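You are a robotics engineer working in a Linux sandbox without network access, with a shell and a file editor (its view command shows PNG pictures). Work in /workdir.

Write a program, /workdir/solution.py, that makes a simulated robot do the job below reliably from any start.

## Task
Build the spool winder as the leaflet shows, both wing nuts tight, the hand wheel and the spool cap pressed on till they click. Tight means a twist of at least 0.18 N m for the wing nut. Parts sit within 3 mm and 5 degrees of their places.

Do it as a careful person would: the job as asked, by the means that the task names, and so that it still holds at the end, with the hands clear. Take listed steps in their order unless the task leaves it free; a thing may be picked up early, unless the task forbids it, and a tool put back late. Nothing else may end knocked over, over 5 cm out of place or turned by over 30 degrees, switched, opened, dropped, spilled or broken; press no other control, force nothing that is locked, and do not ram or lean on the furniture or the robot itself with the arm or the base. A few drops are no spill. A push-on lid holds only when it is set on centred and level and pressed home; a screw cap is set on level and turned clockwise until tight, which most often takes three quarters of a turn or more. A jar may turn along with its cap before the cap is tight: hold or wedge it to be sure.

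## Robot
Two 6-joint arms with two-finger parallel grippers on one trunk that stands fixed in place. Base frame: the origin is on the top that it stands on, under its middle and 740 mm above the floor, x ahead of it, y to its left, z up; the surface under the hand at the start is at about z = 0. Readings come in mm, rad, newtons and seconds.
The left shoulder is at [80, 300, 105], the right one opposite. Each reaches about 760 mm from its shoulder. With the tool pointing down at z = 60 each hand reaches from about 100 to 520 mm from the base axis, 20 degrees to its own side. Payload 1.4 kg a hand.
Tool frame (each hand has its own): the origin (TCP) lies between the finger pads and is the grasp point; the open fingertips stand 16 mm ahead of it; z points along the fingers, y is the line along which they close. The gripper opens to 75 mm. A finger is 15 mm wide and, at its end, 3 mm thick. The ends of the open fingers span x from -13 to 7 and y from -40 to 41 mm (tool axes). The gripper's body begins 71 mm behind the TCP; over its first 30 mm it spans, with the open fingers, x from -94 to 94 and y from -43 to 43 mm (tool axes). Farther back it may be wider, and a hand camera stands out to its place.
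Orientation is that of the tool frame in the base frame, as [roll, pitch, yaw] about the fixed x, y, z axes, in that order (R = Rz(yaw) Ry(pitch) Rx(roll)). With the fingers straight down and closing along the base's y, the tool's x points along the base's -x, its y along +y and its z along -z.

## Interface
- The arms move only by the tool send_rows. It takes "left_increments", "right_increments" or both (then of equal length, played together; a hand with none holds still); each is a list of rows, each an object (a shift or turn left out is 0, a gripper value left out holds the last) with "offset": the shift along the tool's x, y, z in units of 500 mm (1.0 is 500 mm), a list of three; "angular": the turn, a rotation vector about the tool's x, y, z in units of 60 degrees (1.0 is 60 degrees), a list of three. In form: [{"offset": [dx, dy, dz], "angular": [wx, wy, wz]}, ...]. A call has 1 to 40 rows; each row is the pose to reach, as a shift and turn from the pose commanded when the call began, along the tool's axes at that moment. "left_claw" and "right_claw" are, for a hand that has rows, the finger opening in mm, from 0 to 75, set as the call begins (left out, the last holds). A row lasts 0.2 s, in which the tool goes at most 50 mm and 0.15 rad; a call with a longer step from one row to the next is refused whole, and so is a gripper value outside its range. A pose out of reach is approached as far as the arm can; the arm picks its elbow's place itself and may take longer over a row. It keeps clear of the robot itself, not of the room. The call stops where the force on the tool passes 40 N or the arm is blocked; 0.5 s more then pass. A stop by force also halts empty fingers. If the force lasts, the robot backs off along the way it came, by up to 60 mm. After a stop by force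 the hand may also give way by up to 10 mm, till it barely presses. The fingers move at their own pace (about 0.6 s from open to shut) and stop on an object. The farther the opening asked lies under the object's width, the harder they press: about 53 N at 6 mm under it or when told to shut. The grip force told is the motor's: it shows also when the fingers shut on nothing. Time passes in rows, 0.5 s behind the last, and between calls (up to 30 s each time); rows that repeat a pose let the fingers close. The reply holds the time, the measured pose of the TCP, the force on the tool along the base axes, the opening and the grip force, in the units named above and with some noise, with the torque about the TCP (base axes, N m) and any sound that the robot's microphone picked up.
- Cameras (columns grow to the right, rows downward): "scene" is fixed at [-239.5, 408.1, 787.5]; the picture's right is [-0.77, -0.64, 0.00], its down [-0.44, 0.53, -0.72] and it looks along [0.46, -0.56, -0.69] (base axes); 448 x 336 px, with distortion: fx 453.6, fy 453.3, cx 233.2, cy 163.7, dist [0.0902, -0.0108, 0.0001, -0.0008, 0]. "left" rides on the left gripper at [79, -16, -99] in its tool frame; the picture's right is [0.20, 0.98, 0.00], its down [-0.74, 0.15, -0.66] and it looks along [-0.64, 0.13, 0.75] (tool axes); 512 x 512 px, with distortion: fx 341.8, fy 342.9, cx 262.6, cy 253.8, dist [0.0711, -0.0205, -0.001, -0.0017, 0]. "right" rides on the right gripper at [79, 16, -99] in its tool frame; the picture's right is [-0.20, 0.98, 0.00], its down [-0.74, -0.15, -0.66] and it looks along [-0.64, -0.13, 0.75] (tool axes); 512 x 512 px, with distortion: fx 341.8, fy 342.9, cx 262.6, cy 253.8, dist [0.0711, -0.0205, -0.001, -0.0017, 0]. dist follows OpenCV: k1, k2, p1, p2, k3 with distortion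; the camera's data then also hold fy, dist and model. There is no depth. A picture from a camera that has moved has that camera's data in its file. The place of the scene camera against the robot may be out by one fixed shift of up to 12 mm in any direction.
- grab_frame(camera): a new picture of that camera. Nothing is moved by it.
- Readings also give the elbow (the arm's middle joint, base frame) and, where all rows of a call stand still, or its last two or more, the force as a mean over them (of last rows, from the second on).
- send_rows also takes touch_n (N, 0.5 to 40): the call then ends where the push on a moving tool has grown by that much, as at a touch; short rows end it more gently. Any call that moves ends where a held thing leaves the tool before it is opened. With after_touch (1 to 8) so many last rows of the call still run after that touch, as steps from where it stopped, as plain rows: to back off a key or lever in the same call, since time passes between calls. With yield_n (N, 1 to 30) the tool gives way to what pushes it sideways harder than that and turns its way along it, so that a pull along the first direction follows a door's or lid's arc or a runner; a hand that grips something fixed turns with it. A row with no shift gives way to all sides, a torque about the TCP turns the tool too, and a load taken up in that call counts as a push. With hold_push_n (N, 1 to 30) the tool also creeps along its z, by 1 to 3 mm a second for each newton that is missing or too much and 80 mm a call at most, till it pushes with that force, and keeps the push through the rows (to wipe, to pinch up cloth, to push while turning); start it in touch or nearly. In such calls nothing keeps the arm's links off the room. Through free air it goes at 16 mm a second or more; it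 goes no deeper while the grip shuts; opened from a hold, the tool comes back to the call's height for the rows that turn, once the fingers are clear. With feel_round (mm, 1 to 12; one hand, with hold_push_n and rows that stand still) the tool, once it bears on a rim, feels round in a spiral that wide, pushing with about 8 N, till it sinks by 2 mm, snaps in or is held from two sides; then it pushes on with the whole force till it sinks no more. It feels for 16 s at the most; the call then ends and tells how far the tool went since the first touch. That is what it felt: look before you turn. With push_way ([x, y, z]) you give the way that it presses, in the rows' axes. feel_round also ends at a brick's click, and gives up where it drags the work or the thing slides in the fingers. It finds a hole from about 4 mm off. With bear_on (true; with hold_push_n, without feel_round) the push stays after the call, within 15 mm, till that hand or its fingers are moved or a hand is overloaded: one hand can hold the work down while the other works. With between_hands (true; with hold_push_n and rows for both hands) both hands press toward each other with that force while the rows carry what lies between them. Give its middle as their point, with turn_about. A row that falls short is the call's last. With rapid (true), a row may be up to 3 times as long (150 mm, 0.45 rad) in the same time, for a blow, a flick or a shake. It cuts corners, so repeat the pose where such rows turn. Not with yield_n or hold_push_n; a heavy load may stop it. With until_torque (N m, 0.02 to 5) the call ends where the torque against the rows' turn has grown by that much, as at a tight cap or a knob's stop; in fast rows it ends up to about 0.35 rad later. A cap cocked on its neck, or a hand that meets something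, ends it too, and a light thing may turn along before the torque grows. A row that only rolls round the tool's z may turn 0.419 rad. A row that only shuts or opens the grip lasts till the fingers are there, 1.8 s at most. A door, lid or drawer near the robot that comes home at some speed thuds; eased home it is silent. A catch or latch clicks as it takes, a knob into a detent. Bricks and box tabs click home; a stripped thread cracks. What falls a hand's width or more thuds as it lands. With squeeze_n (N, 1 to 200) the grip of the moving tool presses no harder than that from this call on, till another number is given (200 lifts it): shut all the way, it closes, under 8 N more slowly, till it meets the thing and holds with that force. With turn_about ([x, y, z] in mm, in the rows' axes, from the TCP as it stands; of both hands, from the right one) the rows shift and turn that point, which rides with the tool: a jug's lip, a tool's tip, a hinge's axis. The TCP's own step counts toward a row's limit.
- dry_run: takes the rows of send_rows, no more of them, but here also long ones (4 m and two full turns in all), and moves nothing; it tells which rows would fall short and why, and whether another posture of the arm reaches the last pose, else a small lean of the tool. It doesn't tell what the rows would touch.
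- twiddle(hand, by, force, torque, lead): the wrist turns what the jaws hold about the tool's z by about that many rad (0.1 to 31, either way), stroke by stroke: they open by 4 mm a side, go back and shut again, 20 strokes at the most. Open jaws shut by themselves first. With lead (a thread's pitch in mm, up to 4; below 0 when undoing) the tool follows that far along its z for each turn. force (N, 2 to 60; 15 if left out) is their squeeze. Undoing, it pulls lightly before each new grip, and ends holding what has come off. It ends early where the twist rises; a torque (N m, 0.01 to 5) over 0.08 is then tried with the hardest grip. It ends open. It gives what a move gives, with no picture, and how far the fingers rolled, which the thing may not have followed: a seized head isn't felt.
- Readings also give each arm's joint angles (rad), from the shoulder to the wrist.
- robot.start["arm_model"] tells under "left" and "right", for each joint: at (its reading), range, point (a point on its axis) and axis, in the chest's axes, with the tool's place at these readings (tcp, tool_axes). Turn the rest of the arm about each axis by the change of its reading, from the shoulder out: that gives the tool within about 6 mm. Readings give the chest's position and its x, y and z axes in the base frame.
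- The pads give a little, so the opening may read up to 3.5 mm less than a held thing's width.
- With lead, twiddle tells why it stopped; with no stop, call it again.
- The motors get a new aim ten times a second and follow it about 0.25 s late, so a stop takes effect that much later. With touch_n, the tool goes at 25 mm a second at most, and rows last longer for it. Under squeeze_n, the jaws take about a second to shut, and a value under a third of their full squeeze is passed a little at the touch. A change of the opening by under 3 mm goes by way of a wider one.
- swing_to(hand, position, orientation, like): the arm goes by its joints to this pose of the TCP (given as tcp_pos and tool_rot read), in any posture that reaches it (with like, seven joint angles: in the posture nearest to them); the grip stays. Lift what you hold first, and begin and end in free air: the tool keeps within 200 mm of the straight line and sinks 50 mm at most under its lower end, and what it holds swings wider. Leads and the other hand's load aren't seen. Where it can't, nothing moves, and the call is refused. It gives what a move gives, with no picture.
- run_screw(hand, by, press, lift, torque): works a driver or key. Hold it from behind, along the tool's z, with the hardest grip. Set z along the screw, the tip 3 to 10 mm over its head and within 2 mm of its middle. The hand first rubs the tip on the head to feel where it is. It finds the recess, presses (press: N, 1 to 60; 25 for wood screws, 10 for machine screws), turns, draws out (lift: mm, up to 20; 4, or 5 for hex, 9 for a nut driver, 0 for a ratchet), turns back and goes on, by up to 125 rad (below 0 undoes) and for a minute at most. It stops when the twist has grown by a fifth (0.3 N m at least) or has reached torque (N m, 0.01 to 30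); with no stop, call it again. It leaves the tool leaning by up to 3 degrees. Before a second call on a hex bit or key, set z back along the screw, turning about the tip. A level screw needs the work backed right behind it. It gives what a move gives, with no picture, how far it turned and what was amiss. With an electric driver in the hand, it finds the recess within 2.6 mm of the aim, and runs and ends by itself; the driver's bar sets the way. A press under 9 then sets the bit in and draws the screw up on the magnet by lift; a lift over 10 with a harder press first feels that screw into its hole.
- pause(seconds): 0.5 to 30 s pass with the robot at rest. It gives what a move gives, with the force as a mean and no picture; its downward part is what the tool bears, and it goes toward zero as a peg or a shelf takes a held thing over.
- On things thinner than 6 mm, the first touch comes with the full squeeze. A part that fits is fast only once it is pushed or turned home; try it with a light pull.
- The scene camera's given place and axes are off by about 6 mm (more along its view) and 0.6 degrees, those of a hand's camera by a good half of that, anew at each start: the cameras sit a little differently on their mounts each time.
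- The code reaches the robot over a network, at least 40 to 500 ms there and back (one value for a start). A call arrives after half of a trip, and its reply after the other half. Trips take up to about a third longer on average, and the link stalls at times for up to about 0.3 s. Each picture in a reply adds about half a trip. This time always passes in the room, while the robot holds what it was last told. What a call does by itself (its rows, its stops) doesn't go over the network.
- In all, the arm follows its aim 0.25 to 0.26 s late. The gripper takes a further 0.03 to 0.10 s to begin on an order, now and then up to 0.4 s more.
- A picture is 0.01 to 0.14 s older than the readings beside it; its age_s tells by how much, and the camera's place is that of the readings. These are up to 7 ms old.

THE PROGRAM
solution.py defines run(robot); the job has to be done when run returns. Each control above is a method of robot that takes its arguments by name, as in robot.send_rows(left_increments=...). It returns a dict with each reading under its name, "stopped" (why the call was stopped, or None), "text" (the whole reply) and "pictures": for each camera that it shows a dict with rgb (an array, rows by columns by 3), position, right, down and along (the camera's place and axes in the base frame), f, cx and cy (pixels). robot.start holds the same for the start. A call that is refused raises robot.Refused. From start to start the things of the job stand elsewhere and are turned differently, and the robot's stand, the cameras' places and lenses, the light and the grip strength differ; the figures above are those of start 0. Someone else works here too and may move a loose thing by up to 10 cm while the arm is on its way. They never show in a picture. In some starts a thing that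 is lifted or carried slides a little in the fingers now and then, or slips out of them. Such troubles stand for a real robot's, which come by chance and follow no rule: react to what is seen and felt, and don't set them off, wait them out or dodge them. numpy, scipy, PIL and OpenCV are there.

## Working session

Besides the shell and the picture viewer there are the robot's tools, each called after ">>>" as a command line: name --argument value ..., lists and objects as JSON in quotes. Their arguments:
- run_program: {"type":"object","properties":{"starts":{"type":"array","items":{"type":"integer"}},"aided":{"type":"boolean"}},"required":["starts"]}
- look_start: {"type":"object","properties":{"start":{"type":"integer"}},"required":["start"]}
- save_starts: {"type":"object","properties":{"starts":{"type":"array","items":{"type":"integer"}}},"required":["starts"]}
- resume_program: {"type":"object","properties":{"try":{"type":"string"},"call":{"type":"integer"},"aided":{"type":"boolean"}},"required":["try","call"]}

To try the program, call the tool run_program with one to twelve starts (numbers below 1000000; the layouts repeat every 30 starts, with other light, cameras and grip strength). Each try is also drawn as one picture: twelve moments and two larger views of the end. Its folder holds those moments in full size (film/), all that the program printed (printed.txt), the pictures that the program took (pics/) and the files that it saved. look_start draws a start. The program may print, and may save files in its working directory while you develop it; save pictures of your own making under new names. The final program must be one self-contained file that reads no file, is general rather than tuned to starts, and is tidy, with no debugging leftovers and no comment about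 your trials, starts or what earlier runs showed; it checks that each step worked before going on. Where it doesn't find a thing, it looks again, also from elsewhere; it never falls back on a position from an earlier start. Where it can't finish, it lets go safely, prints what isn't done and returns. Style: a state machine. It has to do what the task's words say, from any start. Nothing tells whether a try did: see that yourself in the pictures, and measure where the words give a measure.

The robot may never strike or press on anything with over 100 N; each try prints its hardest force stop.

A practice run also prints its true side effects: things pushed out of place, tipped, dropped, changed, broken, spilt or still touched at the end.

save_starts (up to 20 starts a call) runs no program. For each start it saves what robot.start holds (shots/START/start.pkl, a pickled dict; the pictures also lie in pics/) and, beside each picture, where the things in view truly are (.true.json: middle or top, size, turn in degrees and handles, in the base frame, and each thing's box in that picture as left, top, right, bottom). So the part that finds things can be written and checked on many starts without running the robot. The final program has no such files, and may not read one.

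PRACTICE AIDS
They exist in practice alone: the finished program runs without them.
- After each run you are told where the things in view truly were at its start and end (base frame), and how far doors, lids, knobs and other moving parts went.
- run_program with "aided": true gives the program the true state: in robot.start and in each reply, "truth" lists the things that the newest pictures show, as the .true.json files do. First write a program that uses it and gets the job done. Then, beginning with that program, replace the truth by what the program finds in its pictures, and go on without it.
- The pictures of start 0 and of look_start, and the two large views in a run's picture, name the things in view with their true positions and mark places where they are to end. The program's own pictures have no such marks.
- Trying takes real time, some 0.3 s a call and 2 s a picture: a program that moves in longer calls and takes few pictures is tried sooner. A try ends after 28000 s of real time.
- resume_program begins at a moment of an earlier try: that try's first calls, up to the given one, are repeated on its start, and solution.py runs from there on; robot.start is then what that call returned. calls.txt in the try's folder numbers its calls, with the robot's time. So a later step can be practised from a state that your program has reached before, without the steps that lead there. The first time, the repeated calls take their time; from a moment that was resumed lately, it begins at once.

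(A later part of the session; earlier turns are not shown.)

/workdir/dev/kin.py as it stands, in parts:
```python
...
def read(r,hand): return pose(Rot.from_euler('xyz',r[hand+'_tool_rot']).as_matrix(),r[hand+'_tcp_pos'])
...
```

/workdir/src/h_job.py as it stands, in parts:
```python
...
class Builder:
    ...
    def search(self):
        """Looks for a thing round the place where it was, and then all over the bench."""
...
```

```bash
cd /workdir && cat > tmp/m3.py <<'E'
import glob,re,sys,numpy as np
np.set_printoptions(precision=2,suppress=True,linewidth=190)
vec=lambda s:np.array([float(x) for x in s.split()])
for f in sorted(sum((glob.glob(f'runs/{p}/out.txt') for p in sys.argv[1:]),[])):
    for blk in open(f).read().split(' == ')[1:]:
        h=blk.split('\n')[0];kind=re.split(' left| right',h)[0]
        if kind!='axle' or 'landed' not in blk or not re.search(r'tilt (10|18|0|-0) ',h): continue
        first=blk.split('SETBACK')[0];ih=re.findall(r'in hand \[(.*?)\]',first);ms=re.findall(r'miss \[(.*?)\] gap (\S+)',first.split('landed')[0]);tr=re.findall(r'TRUE \[(.*?)\] yaw (\S+) .*mine \[(.*?)\]',first)
        turn=float(re.search(r'turn (\S+)',h).group(1))+180;c,s=np.cos(np.radians(turn)),np.sin(np.radians(turn));A=np.array([[c,s,0],[-s,c,0],[0,0,1]])
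        print(f[5:16],h[5:10],'%4.0f'%turn,'ih',vec(ih[0]),'miss',vec(ms[-1][0])[:2],len(ms),'landed',re.search(r'landed (\S+)',first).group(1),'true-mine',A@(vec(tr[0][0])-vec(tr[0][2])) if tr else '','sunk',A@vec(re.findall(r'sunk \[(.*?)\]',first)[0]) if 'sunk' in first else '','MISS %s at %s'%(vec(ih[1]),A@vec(tr[1][2])) if len(ih)>1 and len(tr)>1 else '')
E
python3 tmp/m3.py '024*'
```

```text
024_start0/ right   45 ih [ 0.64  0.01 -0.18] miss [0.11 0.16] 2 landed -1.43 true-mine [ 2.21 -1.43 -0.48] sunk [ 0.71  0.35 -0.1 ] 
024_start0/ right   30 ih [ 0.73  0.05 -0.14] miss [-0.08  0.47] 2 landed -2.21 true-mine [ 0.06 -1.32  0.06] sunk [-0.35  0.57  1.04] 
024_start0/ right   60 ih [ 1.48 -0.06 -0.1 ] miss [-0.26 -0.36] 2 landed -1.58 true-mine [-0.66 -1.4  -0.08] sunk [0.52 0.91 0.34] 
024_start0/ right   15 ih [ 1.12 -0.08 -0.08] miss [0.23 0.13] 2 landed -2.78 true-mine [-0.2  -1.27  0.06] sunk [0.29 0.74 0.28] 
024_start10 right  195 ih [ 1.09 -0.07 -0.09] miss [ 0.33 -0.54] 3 landed -3.4 true-mine [ 0.8  -0.54 -0.36] sunk [0.06 0.5  0.6 ] 
024_start10 right  210 ih [ 1.36 -0.05 -0.02] miss [-0.2   0.28] 3 landed -1.23 true-mine [-0.32 -0.45 -0.78] sunk [-0.22  0.47  0.44] 
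024_start10 right  225 ih [ 1.49 -0.11 -0.02] miss [-0.23  0.12] 3 landed -3.96 true-mine [-0.76 -0.02  0.18] sunk [0.76 0.23 0.15] 
024_start10 right  225 ih [ 0.61 -0.1  -0.11] miss [-0.29 -0.46] 2 landed -4.86 true-mine [ 0.08  0.71 -1.22] sunk [-0.56  0.16  0.33] 
024_start11 right   75 ih [ 0.64  0.03 -0.13] miss [ 0.02 -0.01] 2 landed -3.21 true-mine [-0.22 -0.14  0.55] sunk [ 0.02  0.41 -0.3 ] 
024_start11 right   45 ih [ 0.64 -0.04 -0.04] miss [-0.08 -0.22] 2 landed -4.24 true-mine [-0.43  0.06 -0.34] sunk [0.11 0.51 0.08] 
024_start11 right   45 ih [ 1.25 -0.02  0.03] miss [0.15 0.13] 2 landed -3.82 true-mine [-0.52  0.16  0.14] sunk [ 0.21  0.81 -0.03] 
024_start11 right   45 ih [ 0.19 -0.06  0.  ] miss [-0.38 -0.31] 1 landed -4.1 true-mine [-0.87  0.22 -0.26] sunk [ 0.35  0.24 -0.11] 
024_start2/ right   45 ih [ 0.9   0.1  -0.06] miss [-0.03 -0.22] 1 landed -0.99 true-mine [-0.9  -0.39 -0.37] sunk [-0.17  0.54  2.27] 
024_start2/ right   60 ih [ 0.8  -0.   -0.15] miss [ 0.35 -0.4 ] 2 landed -3.89 true-mine [-0.69 -0.09  0.41] sunk [ 0.57 -0.26  0.07] 
024_start2/ right   30 ih [ 0.76 -0.   -0.06] miss [-0.07 -0.46] 2 landed -0.84 true-mine [-1.22  0.41 -0.32] sunk [0.41 0.45 2.55] 
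024_start2/ right   30 ih [ 0.68  0.04 -0.13] miss [ 0.38 -0.14] 2 landed -4.01 true-mine [0.35 0.16 0.35] sunk [-0.17  0.45  0.17] 
024_start3/ right   90 ih [ 0.8   0.07 -0.16] miss [ 0.48 -0.31] 2 landed -0.87 true-mine [-0.72 -1.3   0.02] sunk [ 0.35 -0.13  3.09] 
024_start3/ right   60 ih [ 0.28  0.07 -0.06] miss [0.31 0.17] 2 landed -0.42 true-mine [-1.26  0.52 -0.4 ] sunk [0.42 0.73 9.68] MISS [ 0.95  0.06 -0.38] at [1.28 1.5  9.99]
024_start3/ right   60 ih [ 0.75  0.05 -0.12] miss [-0.25  0.11] 1 landed -3.57 true-mine [-0.44 -0.04 -0.03] sunk [ 0.32 -0.01  0.23] 
024_start3/ right   30 ih [ 0.98  0.05 -0.14] miss [0.56 0.06] 2 landed -4.26 true-mine [ 0.38 -0.61  0.33] sunk [ 0.62 -0.    0.21] 
024_start4/ right   75 ih [ 1.31 -0.08 -0.05] miss [-0.23 -0.24] 4 landed -1.19 true-mine [-1.15 -1.75 -0.12] sunk [0.   0.76 1.6 ] 
024_start4/ right   45 ih [ 1.37 -0.   -0.08] miss [-0.12 -0.23] 2 landed 2.15 true-mine [ 0.18 -0.61 -0.05] sunk [ 0.19  1.24 12.54] MISS [-1.24 -0.07 -2.72] at [ 0.21 -0.09 10.  ]Traceback (most recent call last):
  File "/workdir/tmp/m3.py", line 10, in <module>
    print(f[5:16],h[5:10],'%4.0f'%turn,'ih',vec(ih[0]),'miss',vec(ms[-1][0])[:2],len(ms),'landed',re.search(r'landed (\S+)',first).group(1),'true-mine',A@(vec(tr[0][0])-vec(tr[0][2])) if tr else '','sunk',A@vec(re.findall(r'sunk \[(.*?)\]',first)[0]) if 'sunk' in first else '','MISS %s at %s'%(vec(ih[1]),A@vec(tr[1][2])) if len(ih)>1 and len(tr)>1 else '')
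                                                                  ~~^^^^
IndexError: list index out of range
```

```bash
cd /workdir && sed -i "s/        turn=float/        if not ih: continue\n        turn=float/" tmp/m3.py && python3 tmp/m3.py '024*' | tail -n +23 | cut -c1-200; python3 tmp/m3.py '020*' | grep -c .;  python3 tmp/m3.py '020*' | grep MISS; grep -A110 "== collar" runs/024_start6/out.txt | grep -v "   base" | cut -c1-130 | head -70
```

```text
46
020_start14 right   45 ih [0.06 0.04 0.01] miss [0.28 0.27] 1 landed 1.12 true-mine [ 0.39  0.16 -1.05] sunk [ 0.56  0.83 11.08] MISS [ 0.97  0.02 -1.28] at [1.48 1.37 9.99]
020_start14 right   60 ih [ 0.66  0.11 -0.02] miss [0.52 0.13] 2 landed 0.82 true-mine [ 0.66  0.57 -0.37] sunk [ 1.53  0.54 10.89] MISS [ 0.72  0.02 -1.21] at [2.01 0.79 9.99]
020_start16 right   75 ih [ 1.41  0.01 -0.06] miss [-0.15 -0.05] 1 landed -1.14 true-mine [-1.4  -1.99 -0.2 ] sunk [-1.12 -0.04  8.86] MISS [-0.88  0.15  0.58] at [-1.24 -0.86  9.99]
020_start18 right  315 ih [ 0.68 -0.08 -0.01] miss [0.24 0.12] 2 landed 0.05 true-mine [-1.95 -0.89 -0.55] sunk [-0.21  0.46  9.48] MISS [-1.07  0.04  0.36] at [ 0.01 -0.54  9.99]
020_start21 right   15 ih [ 1.16 -0.06 -0.18] miss [0.37 0.15] 1 landed -0.79 true-mine [ 0.84 -0.81 -0.28] sunk [ 0.15 -1.25  9.73] MISS [-0.97 -0.11  0.22] at [ 1.29 -1.68 10.01]
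020_start26 right   45 ih [ 1.46 -0.09 -0.1 ] miss [-0.37 -0.28] 1 landed -0.95 true-mine [-2.71 -0.95  0.31] sunk [-0.45 -0.5   9.28] MISS [-0.59  0.12  0.46] at [-0.69 -0.74  9.99]
 575  1359 == collar right [ 474.5 -609.5    0. ] lean 0 cost 0.8 tilt 18 18 turn 75 
 578  1365 seen collar [ 1.39 -1.09 -0.  ] turn 0.0 0.9
 580  1372 closed 34.2 off [ 0.12  0.47 -0.36]
 583  1378    in hand [1.55 0.01 0.27] [-0.   -0.19  0.  ] 0.93
 583  1378       TRUE [-0.52  1.46 50.1 ] yaw 107.0 tilt 0 | mine [ 0.64  0.84 50.43]
 585  1382    miss [-0.23  0.66  0.  ] gap 5.16
 587  1386    miss [-1.79  0.99  0.  ] gap 5.2
 589  1390    miss [-2.19  1.15  0.  ] gap 5.08
 591  1394    miss [-1.25  0.81  0.  ] gap 5.13
 593  1398    miss [-1.18  0.94  0.  ] gap 5.13
 595  1402    miss [-1.47  1.04  0.  ] gap 5.25
 597  1408 landed -1.06 [-2.3, 0.5, 2.3]
 598  1410    sunk [ 0.01  0.4  34.44] [0.5, 0.4, 3.1]
 599  1410    in hand [-0.69  0.05  0.54] [0.01 0.07 0.  ] 0.92
 599  1410       TRUE [-1.65 -0.47 35.1 ] yaw 106.0 tilt 0 | mine [-0.41  0.09 34.89]
 599  1410 SETBACK work_down the collar does not go down
 603  1418    in hand [ 0.05 -0.02 -0.1 ] [ 0.01 -0.02 -0.  ] 0.79
 603  1418       TRUE [-2.65 -0.4  51.1 ] yaw 92.0 tilt 0 | mine [-1.49  0.19 50.88]
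 605  1423    miss [-1.27  1.91  0.  ] gap 3.99
 607  1426    miss [-2.02  1.08  0.  ] gap 4.25
 609  1430    miss [-2.56  1.68  0.  ] gap 4.36
 611  1434    miss [-2.5  1.5  0. ] gap 4.58
 613  1438    miss [-1.62  1.08  0.  ] gap 5.01
 615  1442    miss [-1.5  1.1  0. ] gap 5.09
 617  1449 landed -0.51 [-0.7, -0.4, 2.8]
 618  1451    sunk [-0.11 -0.54 34.58] [0.6, -0.5, 3.9]
 619  1451    in hand [-0.12  0.01  0.1 ] [ 0.   -0.07 -0.  ] 0.82
 619  1451       TRUE [-1.65 -0.47 35.1 ] yaw 92.0 tilt 0 | mine [-0.52 -0.36 34.88]
 619  1451 SETBACK work_down the collar does not go down
 623  1459    in hand [ 0.12  0.01 -0.11] [ 0.   -0.03  0.  ] 0.77
 623  1459       TRUE [-2.58  0.6  51.1 ] yaw 92.0 tilt 1 | mine [-1.08  0.04 51.38]
 625  1463    miss [0.14 0.09 0.  ] gap 4.73
 627  1467    miss [-1.98  0.31  0.  ] gap 4.33
 629  1472    miss [-2.77 -0.03  0.  ] gap 4.32
 631  1476    miss [-2.68  0.89  0.  ] gap 4.32
 633  1479    miss [-2.46  0.98  0.  ] gap 4.39
 635  1483    miss [-2.27  0.21  0.  ] gap 4.39
 637  1490 landed -0.5 [-1.2, 0.1, 5.0]
 638  1492    sunk [ 0.19  0.12 34.87] [0.5, 1.0, 5.0]
 639  1492    in hand [ 0.06  0.04 -0.04] [-0.01 -0.1  -0.  ] 0.85
 639  1492       TRUE [-0.66 -0.54 35.1 ] yaw 92.0 tilt 0 | mine [ 0.11 -0.13 34.89]
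 639  1492 SETBACK work_down the collar does not go down
 643  1500    in hand [ 0.11 -0.01 -0.11] [-0.01 -0.03  0.  ] 0.84
 643  1500       TRUE [-0.59  0.46 51.1 ] yaw 92.0 tilt 1 | mine [ 0.12  0.33 51.17]
 645  1504    miss [0.3  1.79 0.  ] gap 4.8
 647  1508    miss [-1.07  2.03  0.  ] gap 4.85
 649  1512    miss [-2.36  1.84  0.  ] gap 4.72
 651  1516    miss [-1.37  1.64  0.  ] gap 5.01
 653  1520    miss [-1.25  1.66  0.  ] gap 5.0
 655  1524    miss [-1.74  1.67  0.  ] gap 5.05
 657  1530 landed -0.71 [-1.6, 0.5, 2.0]
 658  1532    sunk [-0.26  0.54 34.19] [-1.5, 0.6, 0.9]
 659  1532    in hand [-0.36 -0.01  0.31] [0.   0.03 0.  ] 0.83
 659  1532       TRUE [-0.59  0.46 35.1 ] yaw 92.0 tilt 0 | mine [ 0.11  0.41 34.88]
 659  1532 SETBACK work_down the collar does not go down
 663  1546    in hand [ 0.29 -0.04 -0.26] [-0.02  0.14  0.  ] 0.82
 663  1546       TRUE [-180.92  102.29  -22.9 ] yaw 178.0 tilt 0 | mine [-180.93  103.73  -22.92]
 664  1550 set down [-1.51  1.03  0.33] [-0.8, -0.1, -0.4]
 677  1588 found collar [ 448.  -199.5    0. ] lean 0 moved [-2.   0.5  0. ]
 678  1592 == collar right [ 448.  -199.5    0. ] lean 0 cost 0.4 tilt 10 10 turn 0 
 680  1596 seen collar [ 1.65 -2.99 -0.  ] turn 0.0 0.07
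 680  1596 SETBACK approach the collar is not where it was
 695  1638 found collar [ 465. -144.    0.] lean 0 moved [17.  55.5  0. ]
 696  1642 == collar right [ 465. -144.    0.] lean 0 cost 0.4 tilt 10 10 turn 0 
 698  1646 seen collar [-0.29 -0.48  0.  ] turn 0.0 0.96
 700  1653 closed 34.0 off [-0.57  1.    1.47]
 703  1660    in hand [ 1.11  0.09 -0.14] [-0.01  0.03  0.  ] 0.89
 703  1660       TRUE [-1.51  1.53 50.1 ] yaw 93.0 tilt 0 | mine [ 0.18  1.22 50.68]
 705  1664    miss [ 0.13 -0.18  0.  ] gap 5.87
 706  1667 landed -5.46 [-1.4, 1.2, -0.3]Traceback (most recent call last):
  File "/workdir/tmp/m3.py", line 11, in <module>
    print(f[5:16],h[5:10],'%4.0f'%turn,'ih',vec(ih[0]),'miss',vec(ms[-1][0])[:2],len(ms),'landed',re.search(r'landed (\S+)',first).group(1),'true-mine',A@(vec(tr[0][0])-vec(tr[0][2])) if tr else '','sunk',A@vec(re.findall(r'sunk \[(.*?)\]',first)[0]) if 'sunk' in first else '','MISS %s at %s'%(vec(ih[1]),A@vec(tr[1][2])) if len(ih)>1 and len(tr)>1 else '')
                                                                  ~~^^^^
IndexError: list index out of range
```

```bash
cd /workdir && python3 - <<'E'
import glob,re,numpy as np
vec=lambda s:np.array([float(x) for x in s.split()])
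P={}
for f in glob.glob('runs/02[04]*/out.txt'):
    for blk in open(f).read().split('landed')[:-1]:
        m=[vec(x)[:2] for x in re.findall(r'miss \[(.*?)\] gap',blk)]
        for k in range(len(m)-1): P.setdefault(min(k,2),[]).append(np.r_[m[k],m[k+1]])
for k,v in P.items():
    v=np.array(v);a,b=v[:,:2].ravel(),v[:,2:].ravel();g=a@b/(a@a);print(k,len(v),'gain %.2f'%g,'rms %.2f %.2f -> %.2f'%(a.std(),b.std(),(b-g*a).std()))
E
tail -n +76 runs/024_start4/out.txt | grep -v "   base\| miss \|sunk" | cut -c1-150 | head -70
```

```text
0 297 gain 0.07 rms 0.93 0.69 -> 0.69
1 170 gain 0.53 rms 0.88 0.79 -> 0.64
2 216 gain 0.70 rms 1.01 0.89 -> 0.54
  77   140    on seat [-0.01 -0.01  9.7 ] 0.77
  77   140       TRUE [-0.67  1.29  4.  ] yaw 52.0 tilt 9 | mine [-0.01 -0.01  9.7 ]
  77   140 SETBACK work_down the axle does not go down
  81   149    in hand [-0.01  0.01 -0.02] [-0.    0.09  0.  ] 0.81
  81   149       TRUE [ 4.33  1.21 22.  ] yaw 48.0 tilt 9 | mine [ 0.36 -0.32 23.74]
  86   158 landed -3.17 [0.2, -0.4, 0.6]
  88   162    nudge 1
  91   167    nudge -2
  94   173    nudge 1.5
  98   179    on seat [-0.03 -0.01  9.68] 0.74
  98   179       TRUE [-0.67  1.29  4.  ] yaw 53.0 tilt 9 | mine [-0.03 -0.01  9.68]
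  98   179 SETBACK work_down the axle does not go down
 102   190    in hand [-0.   -0.08  0.01] [ 0.    0.09 -0.  ] 0.81
 102   190       TRUE [115.  58.   9.] yaw 33.0 tilt 9 | mine [100.95  62.74  10.96]
 103   194 set down [-1.05  0.32  0.72] [-0.9, 0.2, -0.5]
 177   368 found axle [238.  158.5   3.9] lean 90 moved [-162.   458.5    3.9]
 178   374 == axle right [ 257.71 -390.36    4.  ] lean 0 cost 0.3 tilt 10 10 turn -135 
 180   378 seen axle holder [ 0.24  0.61 -0.  ] turn 0.3 0.94
 180   378 seen axle [0. 0. 0.] turn 0.0 0.8
 182   384 closed 6.8 off [0.39 0.41 0.57]
 185   390    in hand [ 1.   -0.04 -0.04] [-0.02 -0.03  0.  ] 0.91
 185   390       TRUE [ 16. -10.  22.] yaw 48.0 tilt 0 | mine [ 0.22 -0.92 22.29]
 185   390 SETBACK align the base is not where it was
 196   416 found base [ 323.93 -201.05    0.  ] lean 0 moved [ 7.68 15.68  0.35]
 199   425    in hand [ 0.1  -0.   -0.08] [-0.   -0.07  0.  ] 0.91
 199   425       TRUE [ 1. -2. 24.] yaw 47.0 tilt 0 | mine [ 0.51 -0.35 23.73]
 206   438 landed -3.93 [2.1, -0.1, 0.2]
 208   442    pressed 4 [-0.08  0.28 -0.36] [-0.8, -0.3, 2.0] False
 212   447    on seat [-0.01  0.    0.1 ] 0.69
 212   447       TRUE [0. 0. 0.] yaw 47.0 tilt 0 | mine [-0.01  0.    0.1 ]
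 212   447 VERIFY axle 0.1
 212   447 == axle right [ 259.73 -453.72    4.  ] lean 0 cost 0.3 tilt 10 10 turn -120 
 215   453 seen axle holder [-0.46 -0.4  -0.  ] turn 0.2 0.98
 215   453 seen axle [0. 0. 0.] turn 0.0 0.73
 217   459 closed 6.7 off [-1.29  1.62 -1.3 ]
 220   465    in hand [ 0.76 -0.06 -0.11] [ 0.01 -0.15 -0.  ] 0.91
 220   465       TRUE [-1. -1. 25.] yaw 61.0 tilt 0 | mine [-0.21 -0.88 24.25]
 225   474 landed -3.62 [-1.2, -0.7, 0.9]
 227   478    pressed 4 [-0.01  0.26 -0.49] [-0.8, 0.4, 2.9] False
 231   483    on seat [-0.01  0.    0.06] 0.64
 231   483       TRUE [0. 0. 0.] yaw 60.0 tilt 0 | mine [-0.01  0.    0.06]
 231   483 VERIFY axle 0.06
 232   504 == axle left [233.   158.52   3.9 ] lean 90 cost 15.6 tilt 10 10 turn 0 FERRY [250. 117.]
 234   509 seen axle holder [0. 0. 0.] turn 0.0 0.0
 234   509 SETBACK approach the axle holder is not where it was
 248   537 found axle holder [ 258.   -453.91    0.  ] lean 0 moved [-1.29  1.21  0.  ]
 250   562 == axle left [232.14 159.75   3.9 ] lean 90 cost 17.4 tilt -10 -10 turn 0 FERRY [250. 117.]
 252   567 seen axle holder [0. 0. 0.] turn 0.0 0.0
 252   567 SETBACK approach the axle holder is not where it was
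 328   745 SETBACK search the axle holder is nowhere to be seen
 400   915 SETBACK search the axle holder is nowhere to be seen
 472  1086 SETBACK search the axle holder is nowhere to be seen
 544  1256 SETBACK search the axle holder is nowhere to be seen
 544  1256 ABORT setbacks
 544  1256 END todo 16 cpu 86 wall 1384
```

```bash
cd /workdir && grep -B4 -A1 "left the tool" runs/*/out.txt | grep -v "   base" | cut -c6-150 | head -70; grep -c "" /dev/null; grep -l "left the tool" runs/*/printed.txt; ls -d runs/0{1,2}* | wc -l
```

```text
020_start13/out.txt- 119   204 VERIFY axle -0.19 0.55
020_start13/out.txt- 119   204 == axle right [ 246.4  -274.07    4.  ] cost 1.3 tilt 10 turn -30 
020_start13/out.txt- 122   210 seen [-0.05 -0.66 -0.  ] yaw -0.0 0.18 0.92
020_start13/out.txt- 124   216 closed 6.7 off [ 1.18  0.08 -0.02] [ 1.11 -0.06  0.04]
020_start13/out.txt: 126   220   !! send_rows stopped in row 9 (right hand): the held thing left the tool; the commanded pose is now the measured
020_start13/out.txt: 126   220 SETBACK carry stopped in row 9 (right hand): the held thing left the tool; the commanded pose is now the measured 
020_start13/out.txt- 192   366 found axle [ 33.5 124.5   0. ] moved [-213.09  398.2   -20.21]

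020_start21/out.txt- 203   385 VERIFY small idler -0.33 0.79
020_start21/out.txt- 203   385 == large idler left [356. 209.   0.] cost 3.0 tilt 10 turn 45 
020_start21/out.txt- 206   392 seen [ 1.06 -0.08  0.  ] yaw -0.0 0.83 0.95
020_start21/out.txt- 208   398 closed 41.7 off [-0.28 -0.45 -0.69] [-0.27 -0.37 -0.6 ]
020_start21/out.txt: 210   402   !! send_rows stopped in row 8 (left hand): the held thing left the tool; the commanded pose is now the measured 
020_start21/out.txt: 210   402 SETBACK carry stopped in row 8 (left hand): the held thing left the tool; the commanded pose is now the measured o
020_start21/out.txt- 223   434 found large idler [351.93 232.28   0.  ] moved [ -4.   23.5 -15.2]
0
runs/020_start13/printed.txt
runs/020_start21/printed.txt
61
```

```bash
cd /workdir; wc -l src/*.py; cat src/a_geometry.py src/b_camera.py
```

```text
   179 src/a_geometry.py
   298 src/b_camera.py
   293 src/c_shapes.py
   241 src/d_finding.py
   134 src/e_arm.py
   155 src/f_room.py
   201 src/g_plan.py
   601 src/h_job.py
  2102 total
"""Builds the spool winder of the leaflet with two soft arms and their hand cameras.

The arms first calibrate themselves on the grain of the bench. Each part is then
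found, picked up, measured in the fingers, lined up with its seat and pressed home.
Lengths are in mm, angles in rad, forces in N; poses are 4 x 4 matrices.
"""
from contextlib import suppress
from dataclasses import dataclass, replace
from functools import cached_property, lru_cache
from itertools import product

import cv2
import numpy as np
from scipy.spatial.transform import Rotation

# ---------------------------------------------------------------- geometry

UP = np.array([0.0, 0.0, 1.0])
DOWN = np.diag([-1.0, 1.0, -1.0])
DEG = np.pi / 180


def rot(vector):
    return cv2.Rodrigues(np.array(vector, float))[0]


def rotvec(matrix):
    return Rotation.from_matrix(matrix[:3, :3]).as_rotvec()


def rx(angle):
    c, s = np.cos(angle), np.sin(angle)
    return np.array([[1, 0, 0], [0, c, -s], [0, s, c]])


def ry(angle):
    c, s = np.cos(angle), np.sin(angle)
    return np.array([[c, 0, s], [0, 1, 0], [-s, 0, c]])


def rz(angle):
    c, s = np.cos(angle), np.sin(angle)
    return np.array([[c, -s, 0], [s, c, 0], [0, 0, 1]])


def pose(rotation, position=(0, 0, 0)):
    result = np.eye(4)
    result[:3, :3] = rotation
    result[:3, 3] = position
    return result


def shift(x=0.0, y=0.0, z=0.0):
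    return pose(np.eye(3), (x, y, z))


def upright(x, y, z=0.0, yaw=0.0):
    return pose(rz(yaw), (x, y, z))


def twist(six):
    return pose(rot(six[3:]), six[:3])


def inverse(frame):
    return np.linalg.inv(frame)


def apply(frame, points):
    return np.asarray(points) @ frame[:3, :3].T + frame[:3, 3]


def yaw_of(frame):
    return np.arctan2(frame[1, 0], frame[0, 0])


def wrap(angle, period=2 * np.pi):
    return (angle + period / 2) % period - period / 2


def ramp(value, low, high):
    return np.clip((value - low) / (high - low), 0, 1)


def norm(vectors):
    return np.linalg.norm(vectors, axis=-1)


def unit(vectors):
    return vectors / (norm(vectors)[..., None] + 1e-12)


# ---------------------------------------------------------------- kinematics

SIDE = {"left": 1.0, "right": -1.0}
ROOT = {hand: np.array([60.0, 300.0 * side, 0.0]) for hand, side in SIDE.items()}
JOINT_LOW = np.array([-2.583, -1.536, 0.35, -1.536, 0.035, -2.059])
JOINT_HIGH = np.array([3.019, 2.059, 3.054, 1.536, 3.107, 2.059])
FLANGE_TO_TOOL = pose(DOWN, (-44, 0, -166.25))
LINK_MASS = np.array([0.0, 1.4, 1.0, 0.45, 0.4, 0.7])
LINK_CENTRE = np.array([(0, 0, 0), (0, 0, 132), (122, 0, 55), (20, 0, -55), (0, 0, -35), (-15, 0, -85)])
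GEAR_GIVE = np.array([0, 0.0005, 0.0005, 0.015, 0.015, 0])


def links(hand, q):
    """Frames of the six links, relative to the foot of the arm."""
    side = SIDE[hand]
    frames = [pose(rz(-side * q[0]), (0, 0, 105))]
    for step in (pose(ry(q[1]), (20, 0, 0)),
                 pose(ry(q[2] - np.pi / 2), (0, 0, 264)),
                 pose(ry(q[3] - np.pi / 2), (245, 0, 60)),
                 pose(rx(side * (q[4] - np.pi / 2)), (0, 0, -74)),
                 pose(rz(side * q[5]))):
        frames.append(frames[-1] @ step)
    return np.array(frames)


def joint_axes(hand, frames):
    side = SIDE[hand]
    local = [(0, 0, -side), (0, 1, 0), (0, 1, 0), (0, 1, 0), (side, 0, 0), (0, 0, side)]
    return np.einsum("jab,jb->ja", frames[:, :3, :3], local)


def forward(hand, q):
    """Tool pose as the robot reckons it from its motors."""
    return shift(*ROOT[hand]) @ links(hand, q)[-1] @ FLANGE_TO_TOOL


def backward(hand, tool):
    """Joint angles for a tool pose, or None beyond the length of the arm."""
    side = SIDE[hand]
    flange = tool @ inverse(FLANGE_TO_TOOL)
    wrist = flange[:3, 3] - ROOT[hand] - 105 * UP
    bearing = np.arctan2(wrist[1], wrist[0])
    m = rz(-bearing) @ flange[:3, :3]
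    pitch = np.arctan2(m[0, 2], m[2, 2])
    out = np.hypot(wrist[0], wrist[1]) - 20 + 74 * np.sin(pitch)
    high = wrist[2] + 74 * np.cos(pitch)
    upper, fore = 264, np.hypot(245, 60)
    cosine = (out ** 2 + high ** 2 - upper ** 2 - fore ** 2) / (2 * upper * fore)
    if abs(cosine) > 1:
        return None
    bend = np.arccos(cosine)
    shoulder = np.arctan2(out, high) - np.arctan2(fore * np.sin(bend), upper + fore * cosine)
    elbow = bend + np.arctan2(60, 245)
    return np.array([-side * bearing, shoulder, elbow, pitch - shoulder - elbow + np.pi,
                     np.pi / 2 - side * np.arcsin(np.clip(m[1, 2], -1, 1)),
                     side * np.arctan2(m[1, 0], m[1, 1])])


def jacobian(hand, q):
    frames = links(hand, q)
    axes = joint_axes(hand, frames)
    arms = (frames[-1] @ FLANGE_TO_TOOL)[:3, 3] - frames[:, :3, 3]
    return np.vstack([np.cross(axes, arms).T, axes.T])


def sag(hand, q):
    """How far the weight of the arm turns each joint beyond its motor."""
    frames = links(hand, q)
    origins = frames[:, :3, 3]
    centres = np.einsum("jab,jb->ja", frames[:, :3, :3], LINK_CENTRE) + origins
    beyond = np.triu(np.ones((6, 6))) * LINK_MASS
    lever = beyond @ centres - beyond.sum(1)[:, None] * origins
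    axes = joint_axes(hand, frames)
    return GEAR_GIVE * 0.00981 * (lever[:, 0] * axes[:, 1] - lever[:, 1] * axes[:, 0])


def read_joints(reply, hand):
    """Joint angles, sharpened with the less noisy reading of the tool pose."""
    q = np.delete(reply[hand + "_joint angles"], 2)
    tool = forward(hand, q)
    turned = Rotation.from_euler("xyz", reply[hand + "_tool_rot"]).as_matrix() @ tool[:3, :3].T
    miss = np.r_[reply[hand + "_tcp_pos"] - tool[:3, 3], rotvec(turned)]
    weight = 1 / np.repeat([0.08, 0.001], 3)
    system = np.vstack([jacobian(hand, q) * weight[:, None], np.eye(6) / 0.0007])
    return q + np.linalg.lstsq(system, np.r_[miss * weight, np.zeros(6)], rcond=None)[0]


# ---------------------------------------------------------------- cameras

CAMERA_MOUNT = {"left": pose(rot(np.radians([-34.334, -27.963, 74.698])), (79, -16.3, -99)),
                "right": pose(rot(np.radians([-29.511, -36.227, 96.821])), (79, 16.3, -99))}
FULLY_OPEN = 75.0
# Straight stretches of a finger's outline (tool axes, y from its pad) and how many points to use on each.
FINGER_EDGES = [((-8.2, -0.4, 13), (-43.2, 1.8, -25), 16), ((5.4, 4.45, 7), (5.55, 8.5, -15), 10),
                ((5.65, 13.4, -25), (5.6, 21.8, -45), 8), ((-3, 0, 16), (3, 0, 16), 3),
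                ((5.2, 0.5, 16), (5.6, 1.5, 16), 2)]
FINGER_OUTLINE = np.array([(5.5, 0, 16), (5.5, 2.8, 16), (5.5, 4.5, 7), (5.5, 8.5, -14), (5.5, 15.5, -30),
                           (5.5, 22, -45), (5.5, 30, -62), (5.5, 30, -75), (-30, 3, -68), (-62, 3, -45),
                           (-43, 1.8, -25), (-24, 0.5, -4), (-5.5, -0.5, 16)])
PALM_ROW = 405
BENCH_COLOUR = np.array([0.80, 0.74, 0.625], np.float32)


def sample(image, pixels, how=cv2.INTER_LINEAR):
    """Image values at pixel places of any shape; zero outside the image."""
    flat = np.asarray(pixels, np.float32).reshape(-1, 2)
    rows = np.resize(flat, (len(flat) // 512 + 1, 512, 2))
    values = cv2.remap(image, rows, None, how).reshape((-1,) + image.shape[2:])
    return values[:len(flat)].reshape(pixels.shape[:-1] + image.shape[2:])


class View:
    """One picture of a hand camera, with the place it was taken from."""

    def __init__(self, picture, hand, q, opening):
        self.rgb, self.hand, self.q, self.opening = np.asarray(picture["rgb"], np.uint8), hand, q, opening
        self.focal = np.array([picture["f"], picture.get("fy", picture["f"])])
        self.middle = np.array([picture["cx"], picture["cy"]])
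        self.distortion = np.array(picture.get("dist", np.zeros(5)), float)
        self.tool = self.camera = self.clear = self.gain = None

    def locate(self, model):
        """Takes the camera's place and colour balance from the arm model and masks the fingers."""
        self.tool, self.gain = model.tool(self.q), model.gain
        self.camera = self.tool @ model.camera_mount
        fingers = np.zeros(self.rgb.shape[:2], np.uint8)
        for side in (1, -1):
            outline = (FINGER_OUTLINE + (0, self.opening / 2, 0)) * (1, side, 1)
            cv2.fillPoly(fingers, [self.project(apply(self.tool, outline)).round().astype(np.int32)], 1)
        fingers[PALM_ROW:] = fingers[0] = fingers[:, 0] = fingers[:, -1] = 1
        self.clear = 1 - cv2.dilate(fingers, np.ones((7, 7), np.uint8))
        return self

    @property
    def eye(self):
        return self.camera[:3, 3]

    def project(self, points):
        local = (np.asarray(points) - self.eye) @ self.camera[:3, :3]
        depth = np.maximum(local[..., 2], 1e-3)
        x, y = np.clip(local[..., 0] / depth, -1.3, 1.3), np.clip(local[..., 1] / depth, -1.3, 1.3)
        k1, k2, p1, p2 = self.distortion[:4]
        r2 = x * x + y * y
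        scale = 1 + k1 * r2 + k2 * r2 * r2
        bent = np.stack([x * scale + 2 * p1 * x * y + p2 * (r2 + 2 * x * x),
                         y * scale + p1 * (r2 + 2 * y * y) + 2 * p2 * x * y], -1)
        return bent * self.focal + self.middle

    def rays(self, pixels):
        bent = (np.array(pixels, float).reshape(-1, 1, 2) - self.middle) / self.focal
        straight = cv2.undistortPoints(bent, np.eye(3), self.distortion).reshape(-1, 2)
        return np.c_[straight, np.ones(len(straight))] @ self.camera[:3, :3].T

    def on_level(self, pixels, z):
        rays = self.rays(pixels)
        return self.eye + rays * ((z - self.eye[2]) / np.minimum(rays[:, 2:], -1e-3))

    def sees(self, pixels):
        return sample(self.clear, pixels, cv2.INTER_NEAREST) > 0

    def light(self):
        """The balanced picture in linear light, in which blur does not shift edges."""
        return self.colours() ** 2

    def colours(self):
        """The picture, balanced so that white is about (1, 1, 1)."""
        return self.rgb * self.gain


def edge_profiles(image, pixels, normals, reach):
    """Contrast along each normal, at every half pixel from just beyond -reach to just beyond reach."""
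    along = normals[:, None, ::-1] * (1, -1)
    scan = pixels[:, None] + np.arange(-reach - 1, reach + 1.01, 0.5)[:, None] * normals[:, None]
    profile = sample(image, np.array([scan - along, scan, scan + along])).mean(0)
    return norm((profile[:, 2:] - profile[:, :-2]) / (profile.mean(1, keepdims=True) + 0.03))


def find_edges(image, pixels, normals, reach):
    """Offset along each normal of the strongest nearby step in the image, and its contrast."""
    slope = edge_profiles(image, pixels, normals, reach)
    steps = np.arange(-reach, reach + 0.01, 0.5)
    peaks = slope[:, 1:-1] * (slope[:, 1:-1] >= np.maximum(slope[:, :-2], slope[:, 2:]))
    best = np.argmax(peaks * (1 - 0.4 * (steps / reach) ** 2), 1)
    before, peak, after = (slope[np.arange(len(best)), best + i] for i in range(3))
    fraction = np.clip(0.5 * (before - after) / np.minimum(before - 2 * peak + after, -1e-6), -1, 1)
    return steps[best] + 0.5 * fraction, peaks[np.arange(len(best)), best]


def edge_normals(view, points, tangents):
    pixels = view.project(points)
    return pixels, unit(view.project(points + 0.05 * tangents) - pixels)[:, ::-1] * (-1, 1)


# ---------------------------------------------------------------- self-calibration

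# Spread of the unknowns of one arm: joint offsets, camera mount, foot of the arm.
MODEL_SPREAD = np.array([0.04] * 6 + [2.4, 2.4, 4.5, 0.004, 0.004, 0.004] + [12, 3, 3, 0.02, 0.02, 1e-6])
PLAY_SPREAD = np.array([2.3, 0.7, 0.7, 2.0, 1.5, 1.5]) * 1e-3


class ArmModel:
    """Maps motor angles to where the tool and its camera really are, and back."""

    def __init__(self, hand, errors=np.zeros(len(MODEL_SPREAD)), gain=None):
        self.hand, self.errors, self.gain = hand, errors, gain
        self.camera_mount = CAMERA_MOUNT[hand] @ twist(errors[6:12])
        self.foot = shift(*ROOT[hand]) @ twist(errors[12:]) @ shift(*-ROOT[hand])

    def tool(self, q):
        return self.foot @ forward(self.hand, q + self.errors[:6] + sag(self.hand, q))

    def camera(self, q):
        return self.tool(q) @ self.camera_mount

    def joints(self, tool):
        q = backward(self.hand, inverse(self.foot) @ tool)
        return None if q is None else q - self.errors[:6] - sag(self.hand, q - self.errors[:6])


def bench_gain(views):
    """Channel gains that give the bench, which fills most pictures, its usual colour."""
    pixels = np.concatenate([view.rgb[:200:4, ::4].reshape(-1, 3) for view in views]) + 1.0
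    wood = pixels[pixels[:, 0] > 1.15 * pixels[:, 2]]
    return (BENCH_COLOUR / np.median(wood, 0)).astype(np.float32)


def finger_evidence(views):
    """Normal equations for the camera mount, from the outline of the open fingers."""
    view = views[0]
    image = np.mean([v.rgb for v in views], 0, dtype=np.float32)
    points, tangents = [], []
    for side, (start, end, count) in product((1, -1), FINGER_EDGES):
        start, end = (np.array([start, end]) + (0, view.opening / 2, 0)) * (1, side, 1)
        points.extend(start + (end - start) * (i + 0.5) / count for i in range(count))
        tangents.extend([unit(end - start)] * count)

    def seen_as(errors):
        return view.camera @ inverse(CAMERA_MOUNT[view.hand] @ twist(errors))

    errors = np.zeros(6)
    for reach in (32, 24, 12, 5, 3, 2):
        frame = seen_as(errors)
        pixels, normals = edge_normals(view, apply(frame, points), tangents @ frame[:3, :3].T)
        offset, _ = find_edges(image, pixels, normals, reach)
        slopes = np.array([((view.project(apply(seen_as(errors + 1e-5 * e), points)) - pixels) * normals).sum(1)
                           for e in np.eye(6)]) / 1e-5
        weight = 1 / (1 + (4 * offset / reach) ** 2) / 0.6 ** 2
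        matrix, vector = (slopes * weight) @ slopes.T, slopes @ (weight * (offset + errors @ slopes))
        errors = np.linalg.solve(matrix + np.diag(MODEL_SPREAD[6:12] ** -2), vector)
    return matrix, vector


def grain_features(view):
    """Keypoints of the wood grain: places on the bench, camera rays and descriptors."""
    half = 260
    corner = view.eye[:2] + 200 * view.camera[:2, 2] - half
    coarse = np.arange(1.5, 2 * half, 4)
    ground = np.dstack(np.meshgrid(corner[0] + coarse, corner[1] + coarse, 0.0))
    size = (2 * half, 2 * half)
    pixels = cv2.resize(view.project(ground).astype(np.float32), size)
    near = cv2.resize(norm(ground - view.eye), size) < 2 * view.eye[2]
    colours = view.colours()
    tint = -np.diff(np.log(cv2.GaussianBlur(colours, (0, 0), 1.2) / BENCH_COLOUR + 0.02), axis=2)
    wood = sample(view.clear * (norm(tint) < 0.14), pixels, cv2.INTER_NEAREST) * near
    wood = cv2.erode(wood, np.ones((5, 5), np.uint8))
    grey = np.log(sample(colours.mean(2), pixels) + 0.02) * wood
    mean = cv2.GaussianBlur(grey, (0, 0), 8) / (cv2.GaussianBlur(wood.astype(np.float32), (0, 0), 8) + 1e-4)
    grain = np.clip(128 + 1200 * (grey - mean) * wood, 0, 255).astype(np.uint8)
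    inner = cv2.erode(wood, np.ones((11, 11), np.uint8))
    x, y, width, height = cv2.boundingRect(wood)
    if min(width, height) < 30:
        return None
    detector = cv2.SIFT_create(1000, sigma=2.0, enable_precise_upscale=True)
    keys, descriptors = detector.detectAndCompute(grain[y:y + height, x:x + width], inner[y:y + height, x:x + width])
    if len(keys) < 20:
        return None
    places = corner + (x, y) + np.array([key.pt for key in keys])
    return places, apply(inverse(view.camera), np.c_[places, np.zeros(len(places))]), descriptors


def grain_matches(first, second):
    """Pairs of camera rays that meet the same spot of the bench."""
    (places_a, rays_a, looks_a), (places_b, rays_b, looks_b) = first, second
    if norm(places_a.mean(0) - places_b.mean(0)) > 380:
        return None
    a, b = places_a.astype(np.float32), places_b.astype(np.float32)
    near = (a * a).sum(1)[:, None] + (b * b).sum(1) - 2 * a @ b.T < 110 ** 2
    unlike = 2 * 512 ** 2 - 2 * (looks_a @ looks_b.T) * near
    rows, partner = np.arange(len(a)), unlike.argmin(1)
    best = unlike[rows, partner]
    unlike[rows, partner] = np.inf
    good = np.flatnonzero((best < 0.6 * unlike.min(1)) & (best < 1e5))
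    if len(good) < 12:
        return None
    mapping, agree = cv2.findHomography(a[good], b[partner[good]], cv2.RANSAC, 1.5, maxIters=300)
    if mapping is None or agree.sum() < 12:
        return None
    good = good[agree.ravel() > 0]
    good = good[np.linspace(0, len(good) - 1, min(len(good), 25)).astype(int)]
    return rays_a[good], rays_b[partner[good]]


def transfer_error(camera_a, camera_b, rays_a, rays_b):
    """Miss, in camera b, of the bench spots that camera a sees, and its slope by both camera poses."""
    rays = rays_a @ camera_a[:3, :3].T
    reach = -rays * (camera_a[2, 3] / rays[:, 2:])
    slide = np.dstack([np.broadcast_to(np.eye(2), (len(rays), 2, 2)), -rays[:, :2] / rays[:, 2:]])
    spot_slope = np.dstack([slide, np.cross(reach[:, None], slide)])
    sight = camera_a[:3, 3] + reach - camera_b[:3, 3]
    local = sight @ camera_b[:3, :3]
    seen = local[:, :2] / local[:, 2:]
    lens = (camera_b[:3, :2].T - seen[:, :, None] * camera_b[:3, 2]) / local[:, 2, None, None]
    slope = np.dstack([lens[:, :, :2] @ spot_slope, -lens, -np.cross(sight[:, None], lens)])
    return (seen - rays_b[:, :2] / rays_b[:, 2:]).ravel(), slope.reshape(-1, 12)


def model_slope(model, place, q):
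    """Shift and turn of a place on the arm for a unit of each unknown."""
    frame, columns = place(model, q), []
    for nudge in 1e-6 * np.eye(len(model.errors)):
        moved = place(ArmModel(model.hand, model.errors + nudge), q)
        turn = moved[:3, :3] @ frame[:3, :3].T
        columns.append(np.r_[moved[:3, 3] - frame[:3, 3], turn[2, 1], turn[0, 2], turn[1, 0]])
    return np.array(columns).T / 1e-6


def home_evidence(hand):
    """Normal equations which say that straight ahead of its foot the tool is where it is read."""
    model, home = ArmModel(hand), pose(DOWN, ROOT[hand] + (330, 0, 100))
    q = backward(hand, home)
    slope = model_slope(model, ArmModel.tool, q)[:2]
    return slope.T @ slope, slope.T @ (home - model.tool(q))[:2, 3]


def calibrate(views):
    """Arm models under which all pictures agree on the bench; also the median miss in pixels."""
    size = len(MODEL_SPREAD)
    span = {hand: slice(i * size, (i + 1) * size) for i, hand in enumerate(SIDE)}
    play = [slice(2 * size + 6 * i, 2 * size + 6 * i + 6) for i in range(len(views))]
    prior = np.diag(np.r_[MODEL_SPREAD, MODEL_SPREAD, np.tile(PLAY_SPREAD, len(views))] ** -2)
    pull, gains = np.zeros(len(prior)), {}
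    for hand in SIDE:
        own = [view for view in views if view.hand == hand]
        gains[hand] = bench_gain(own)
        own[0].locate(ArmModel(hand))
        mount = slice(span[hand].start + 6, span[hand].start + 12)
        for part, (matrix, vector) in ((mount, finger_evidence(own)), (span[hand], home_evidence(hand))):
            prior[part, part] += matrix
            pull[part] += vector

    def models_for(unknowns):
        return {hand: ArmModel(hand, unknowns[span[hand]], gains[hand]) for hand in SIDE}

    unknowns = np.linalg.solve(prior, pull)
    models = models_for(unknowns)
    features = [grain_features(view.locate(models[view.hand])) for view in views]
    pairs = {(i, j): grain_matches(features[i], features[j])
             for i in range(len(views)) for j in range(i) if features[i] and features[j]}
    pairs = {key: rays for key, rays in pairs.items() if rays}
    focal, slopes, misses = views[0].focal[0], np.zeros((len(views), 6, len(prior))), []
    for tolerance in (20, 7, 2.5, 1.0, 0.7, 0.7):
        cameras = [models[view.hand].camera(view.q + unknowns[play[i]]) for i, view in enumerate(views)]
        if tolerance > 5:
            for i, view in enumerate(views):
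                slopes[i, :, span[view.hand]] = model_slope(models[view.hand], ArmModel.camera, view.q)
                slopes[i, :, play[i]] = slopes[i, :, span[view.hand]][:, :6]
        matrix, vector, misses = prior.copy(), pull - prior @ unknowns, [np.inf]
        for (i, j), (rays_i, rays_j) in pairs.items():
            there, slope_there = transfer_error(cameras[i], cameras[j], rays_i, rays_j)
            back, slope_back = transfer_error(cameras[j], cameras[i], rays_j, rays_i)
            miss = focal * np.r_[there, back]
            slope = focal * np.vstack([slope_there, np.roll(slope_back, 6, 1)])
            weight = 4 / (1 + (miss / tolerance) ** 2)
            chain = np.vstack([slopes[i], slopes[j]])
            matrix += chain.T @ ((slope.T * weight) @ slope) @ chain
            vector -= chain.T @ (slope.T @ (weight * miss))
            misses.extend(np.abs(miss))
        unknowns = unknowns + np.linalg.solve(matrix, vector)
        models = models_for(unknowns)
    for i, view in enumerate(views):
        view.q = view.q + unknowns[play[i]]
        view.locate(models[view.hand])
    return models, np.median(misses)
```

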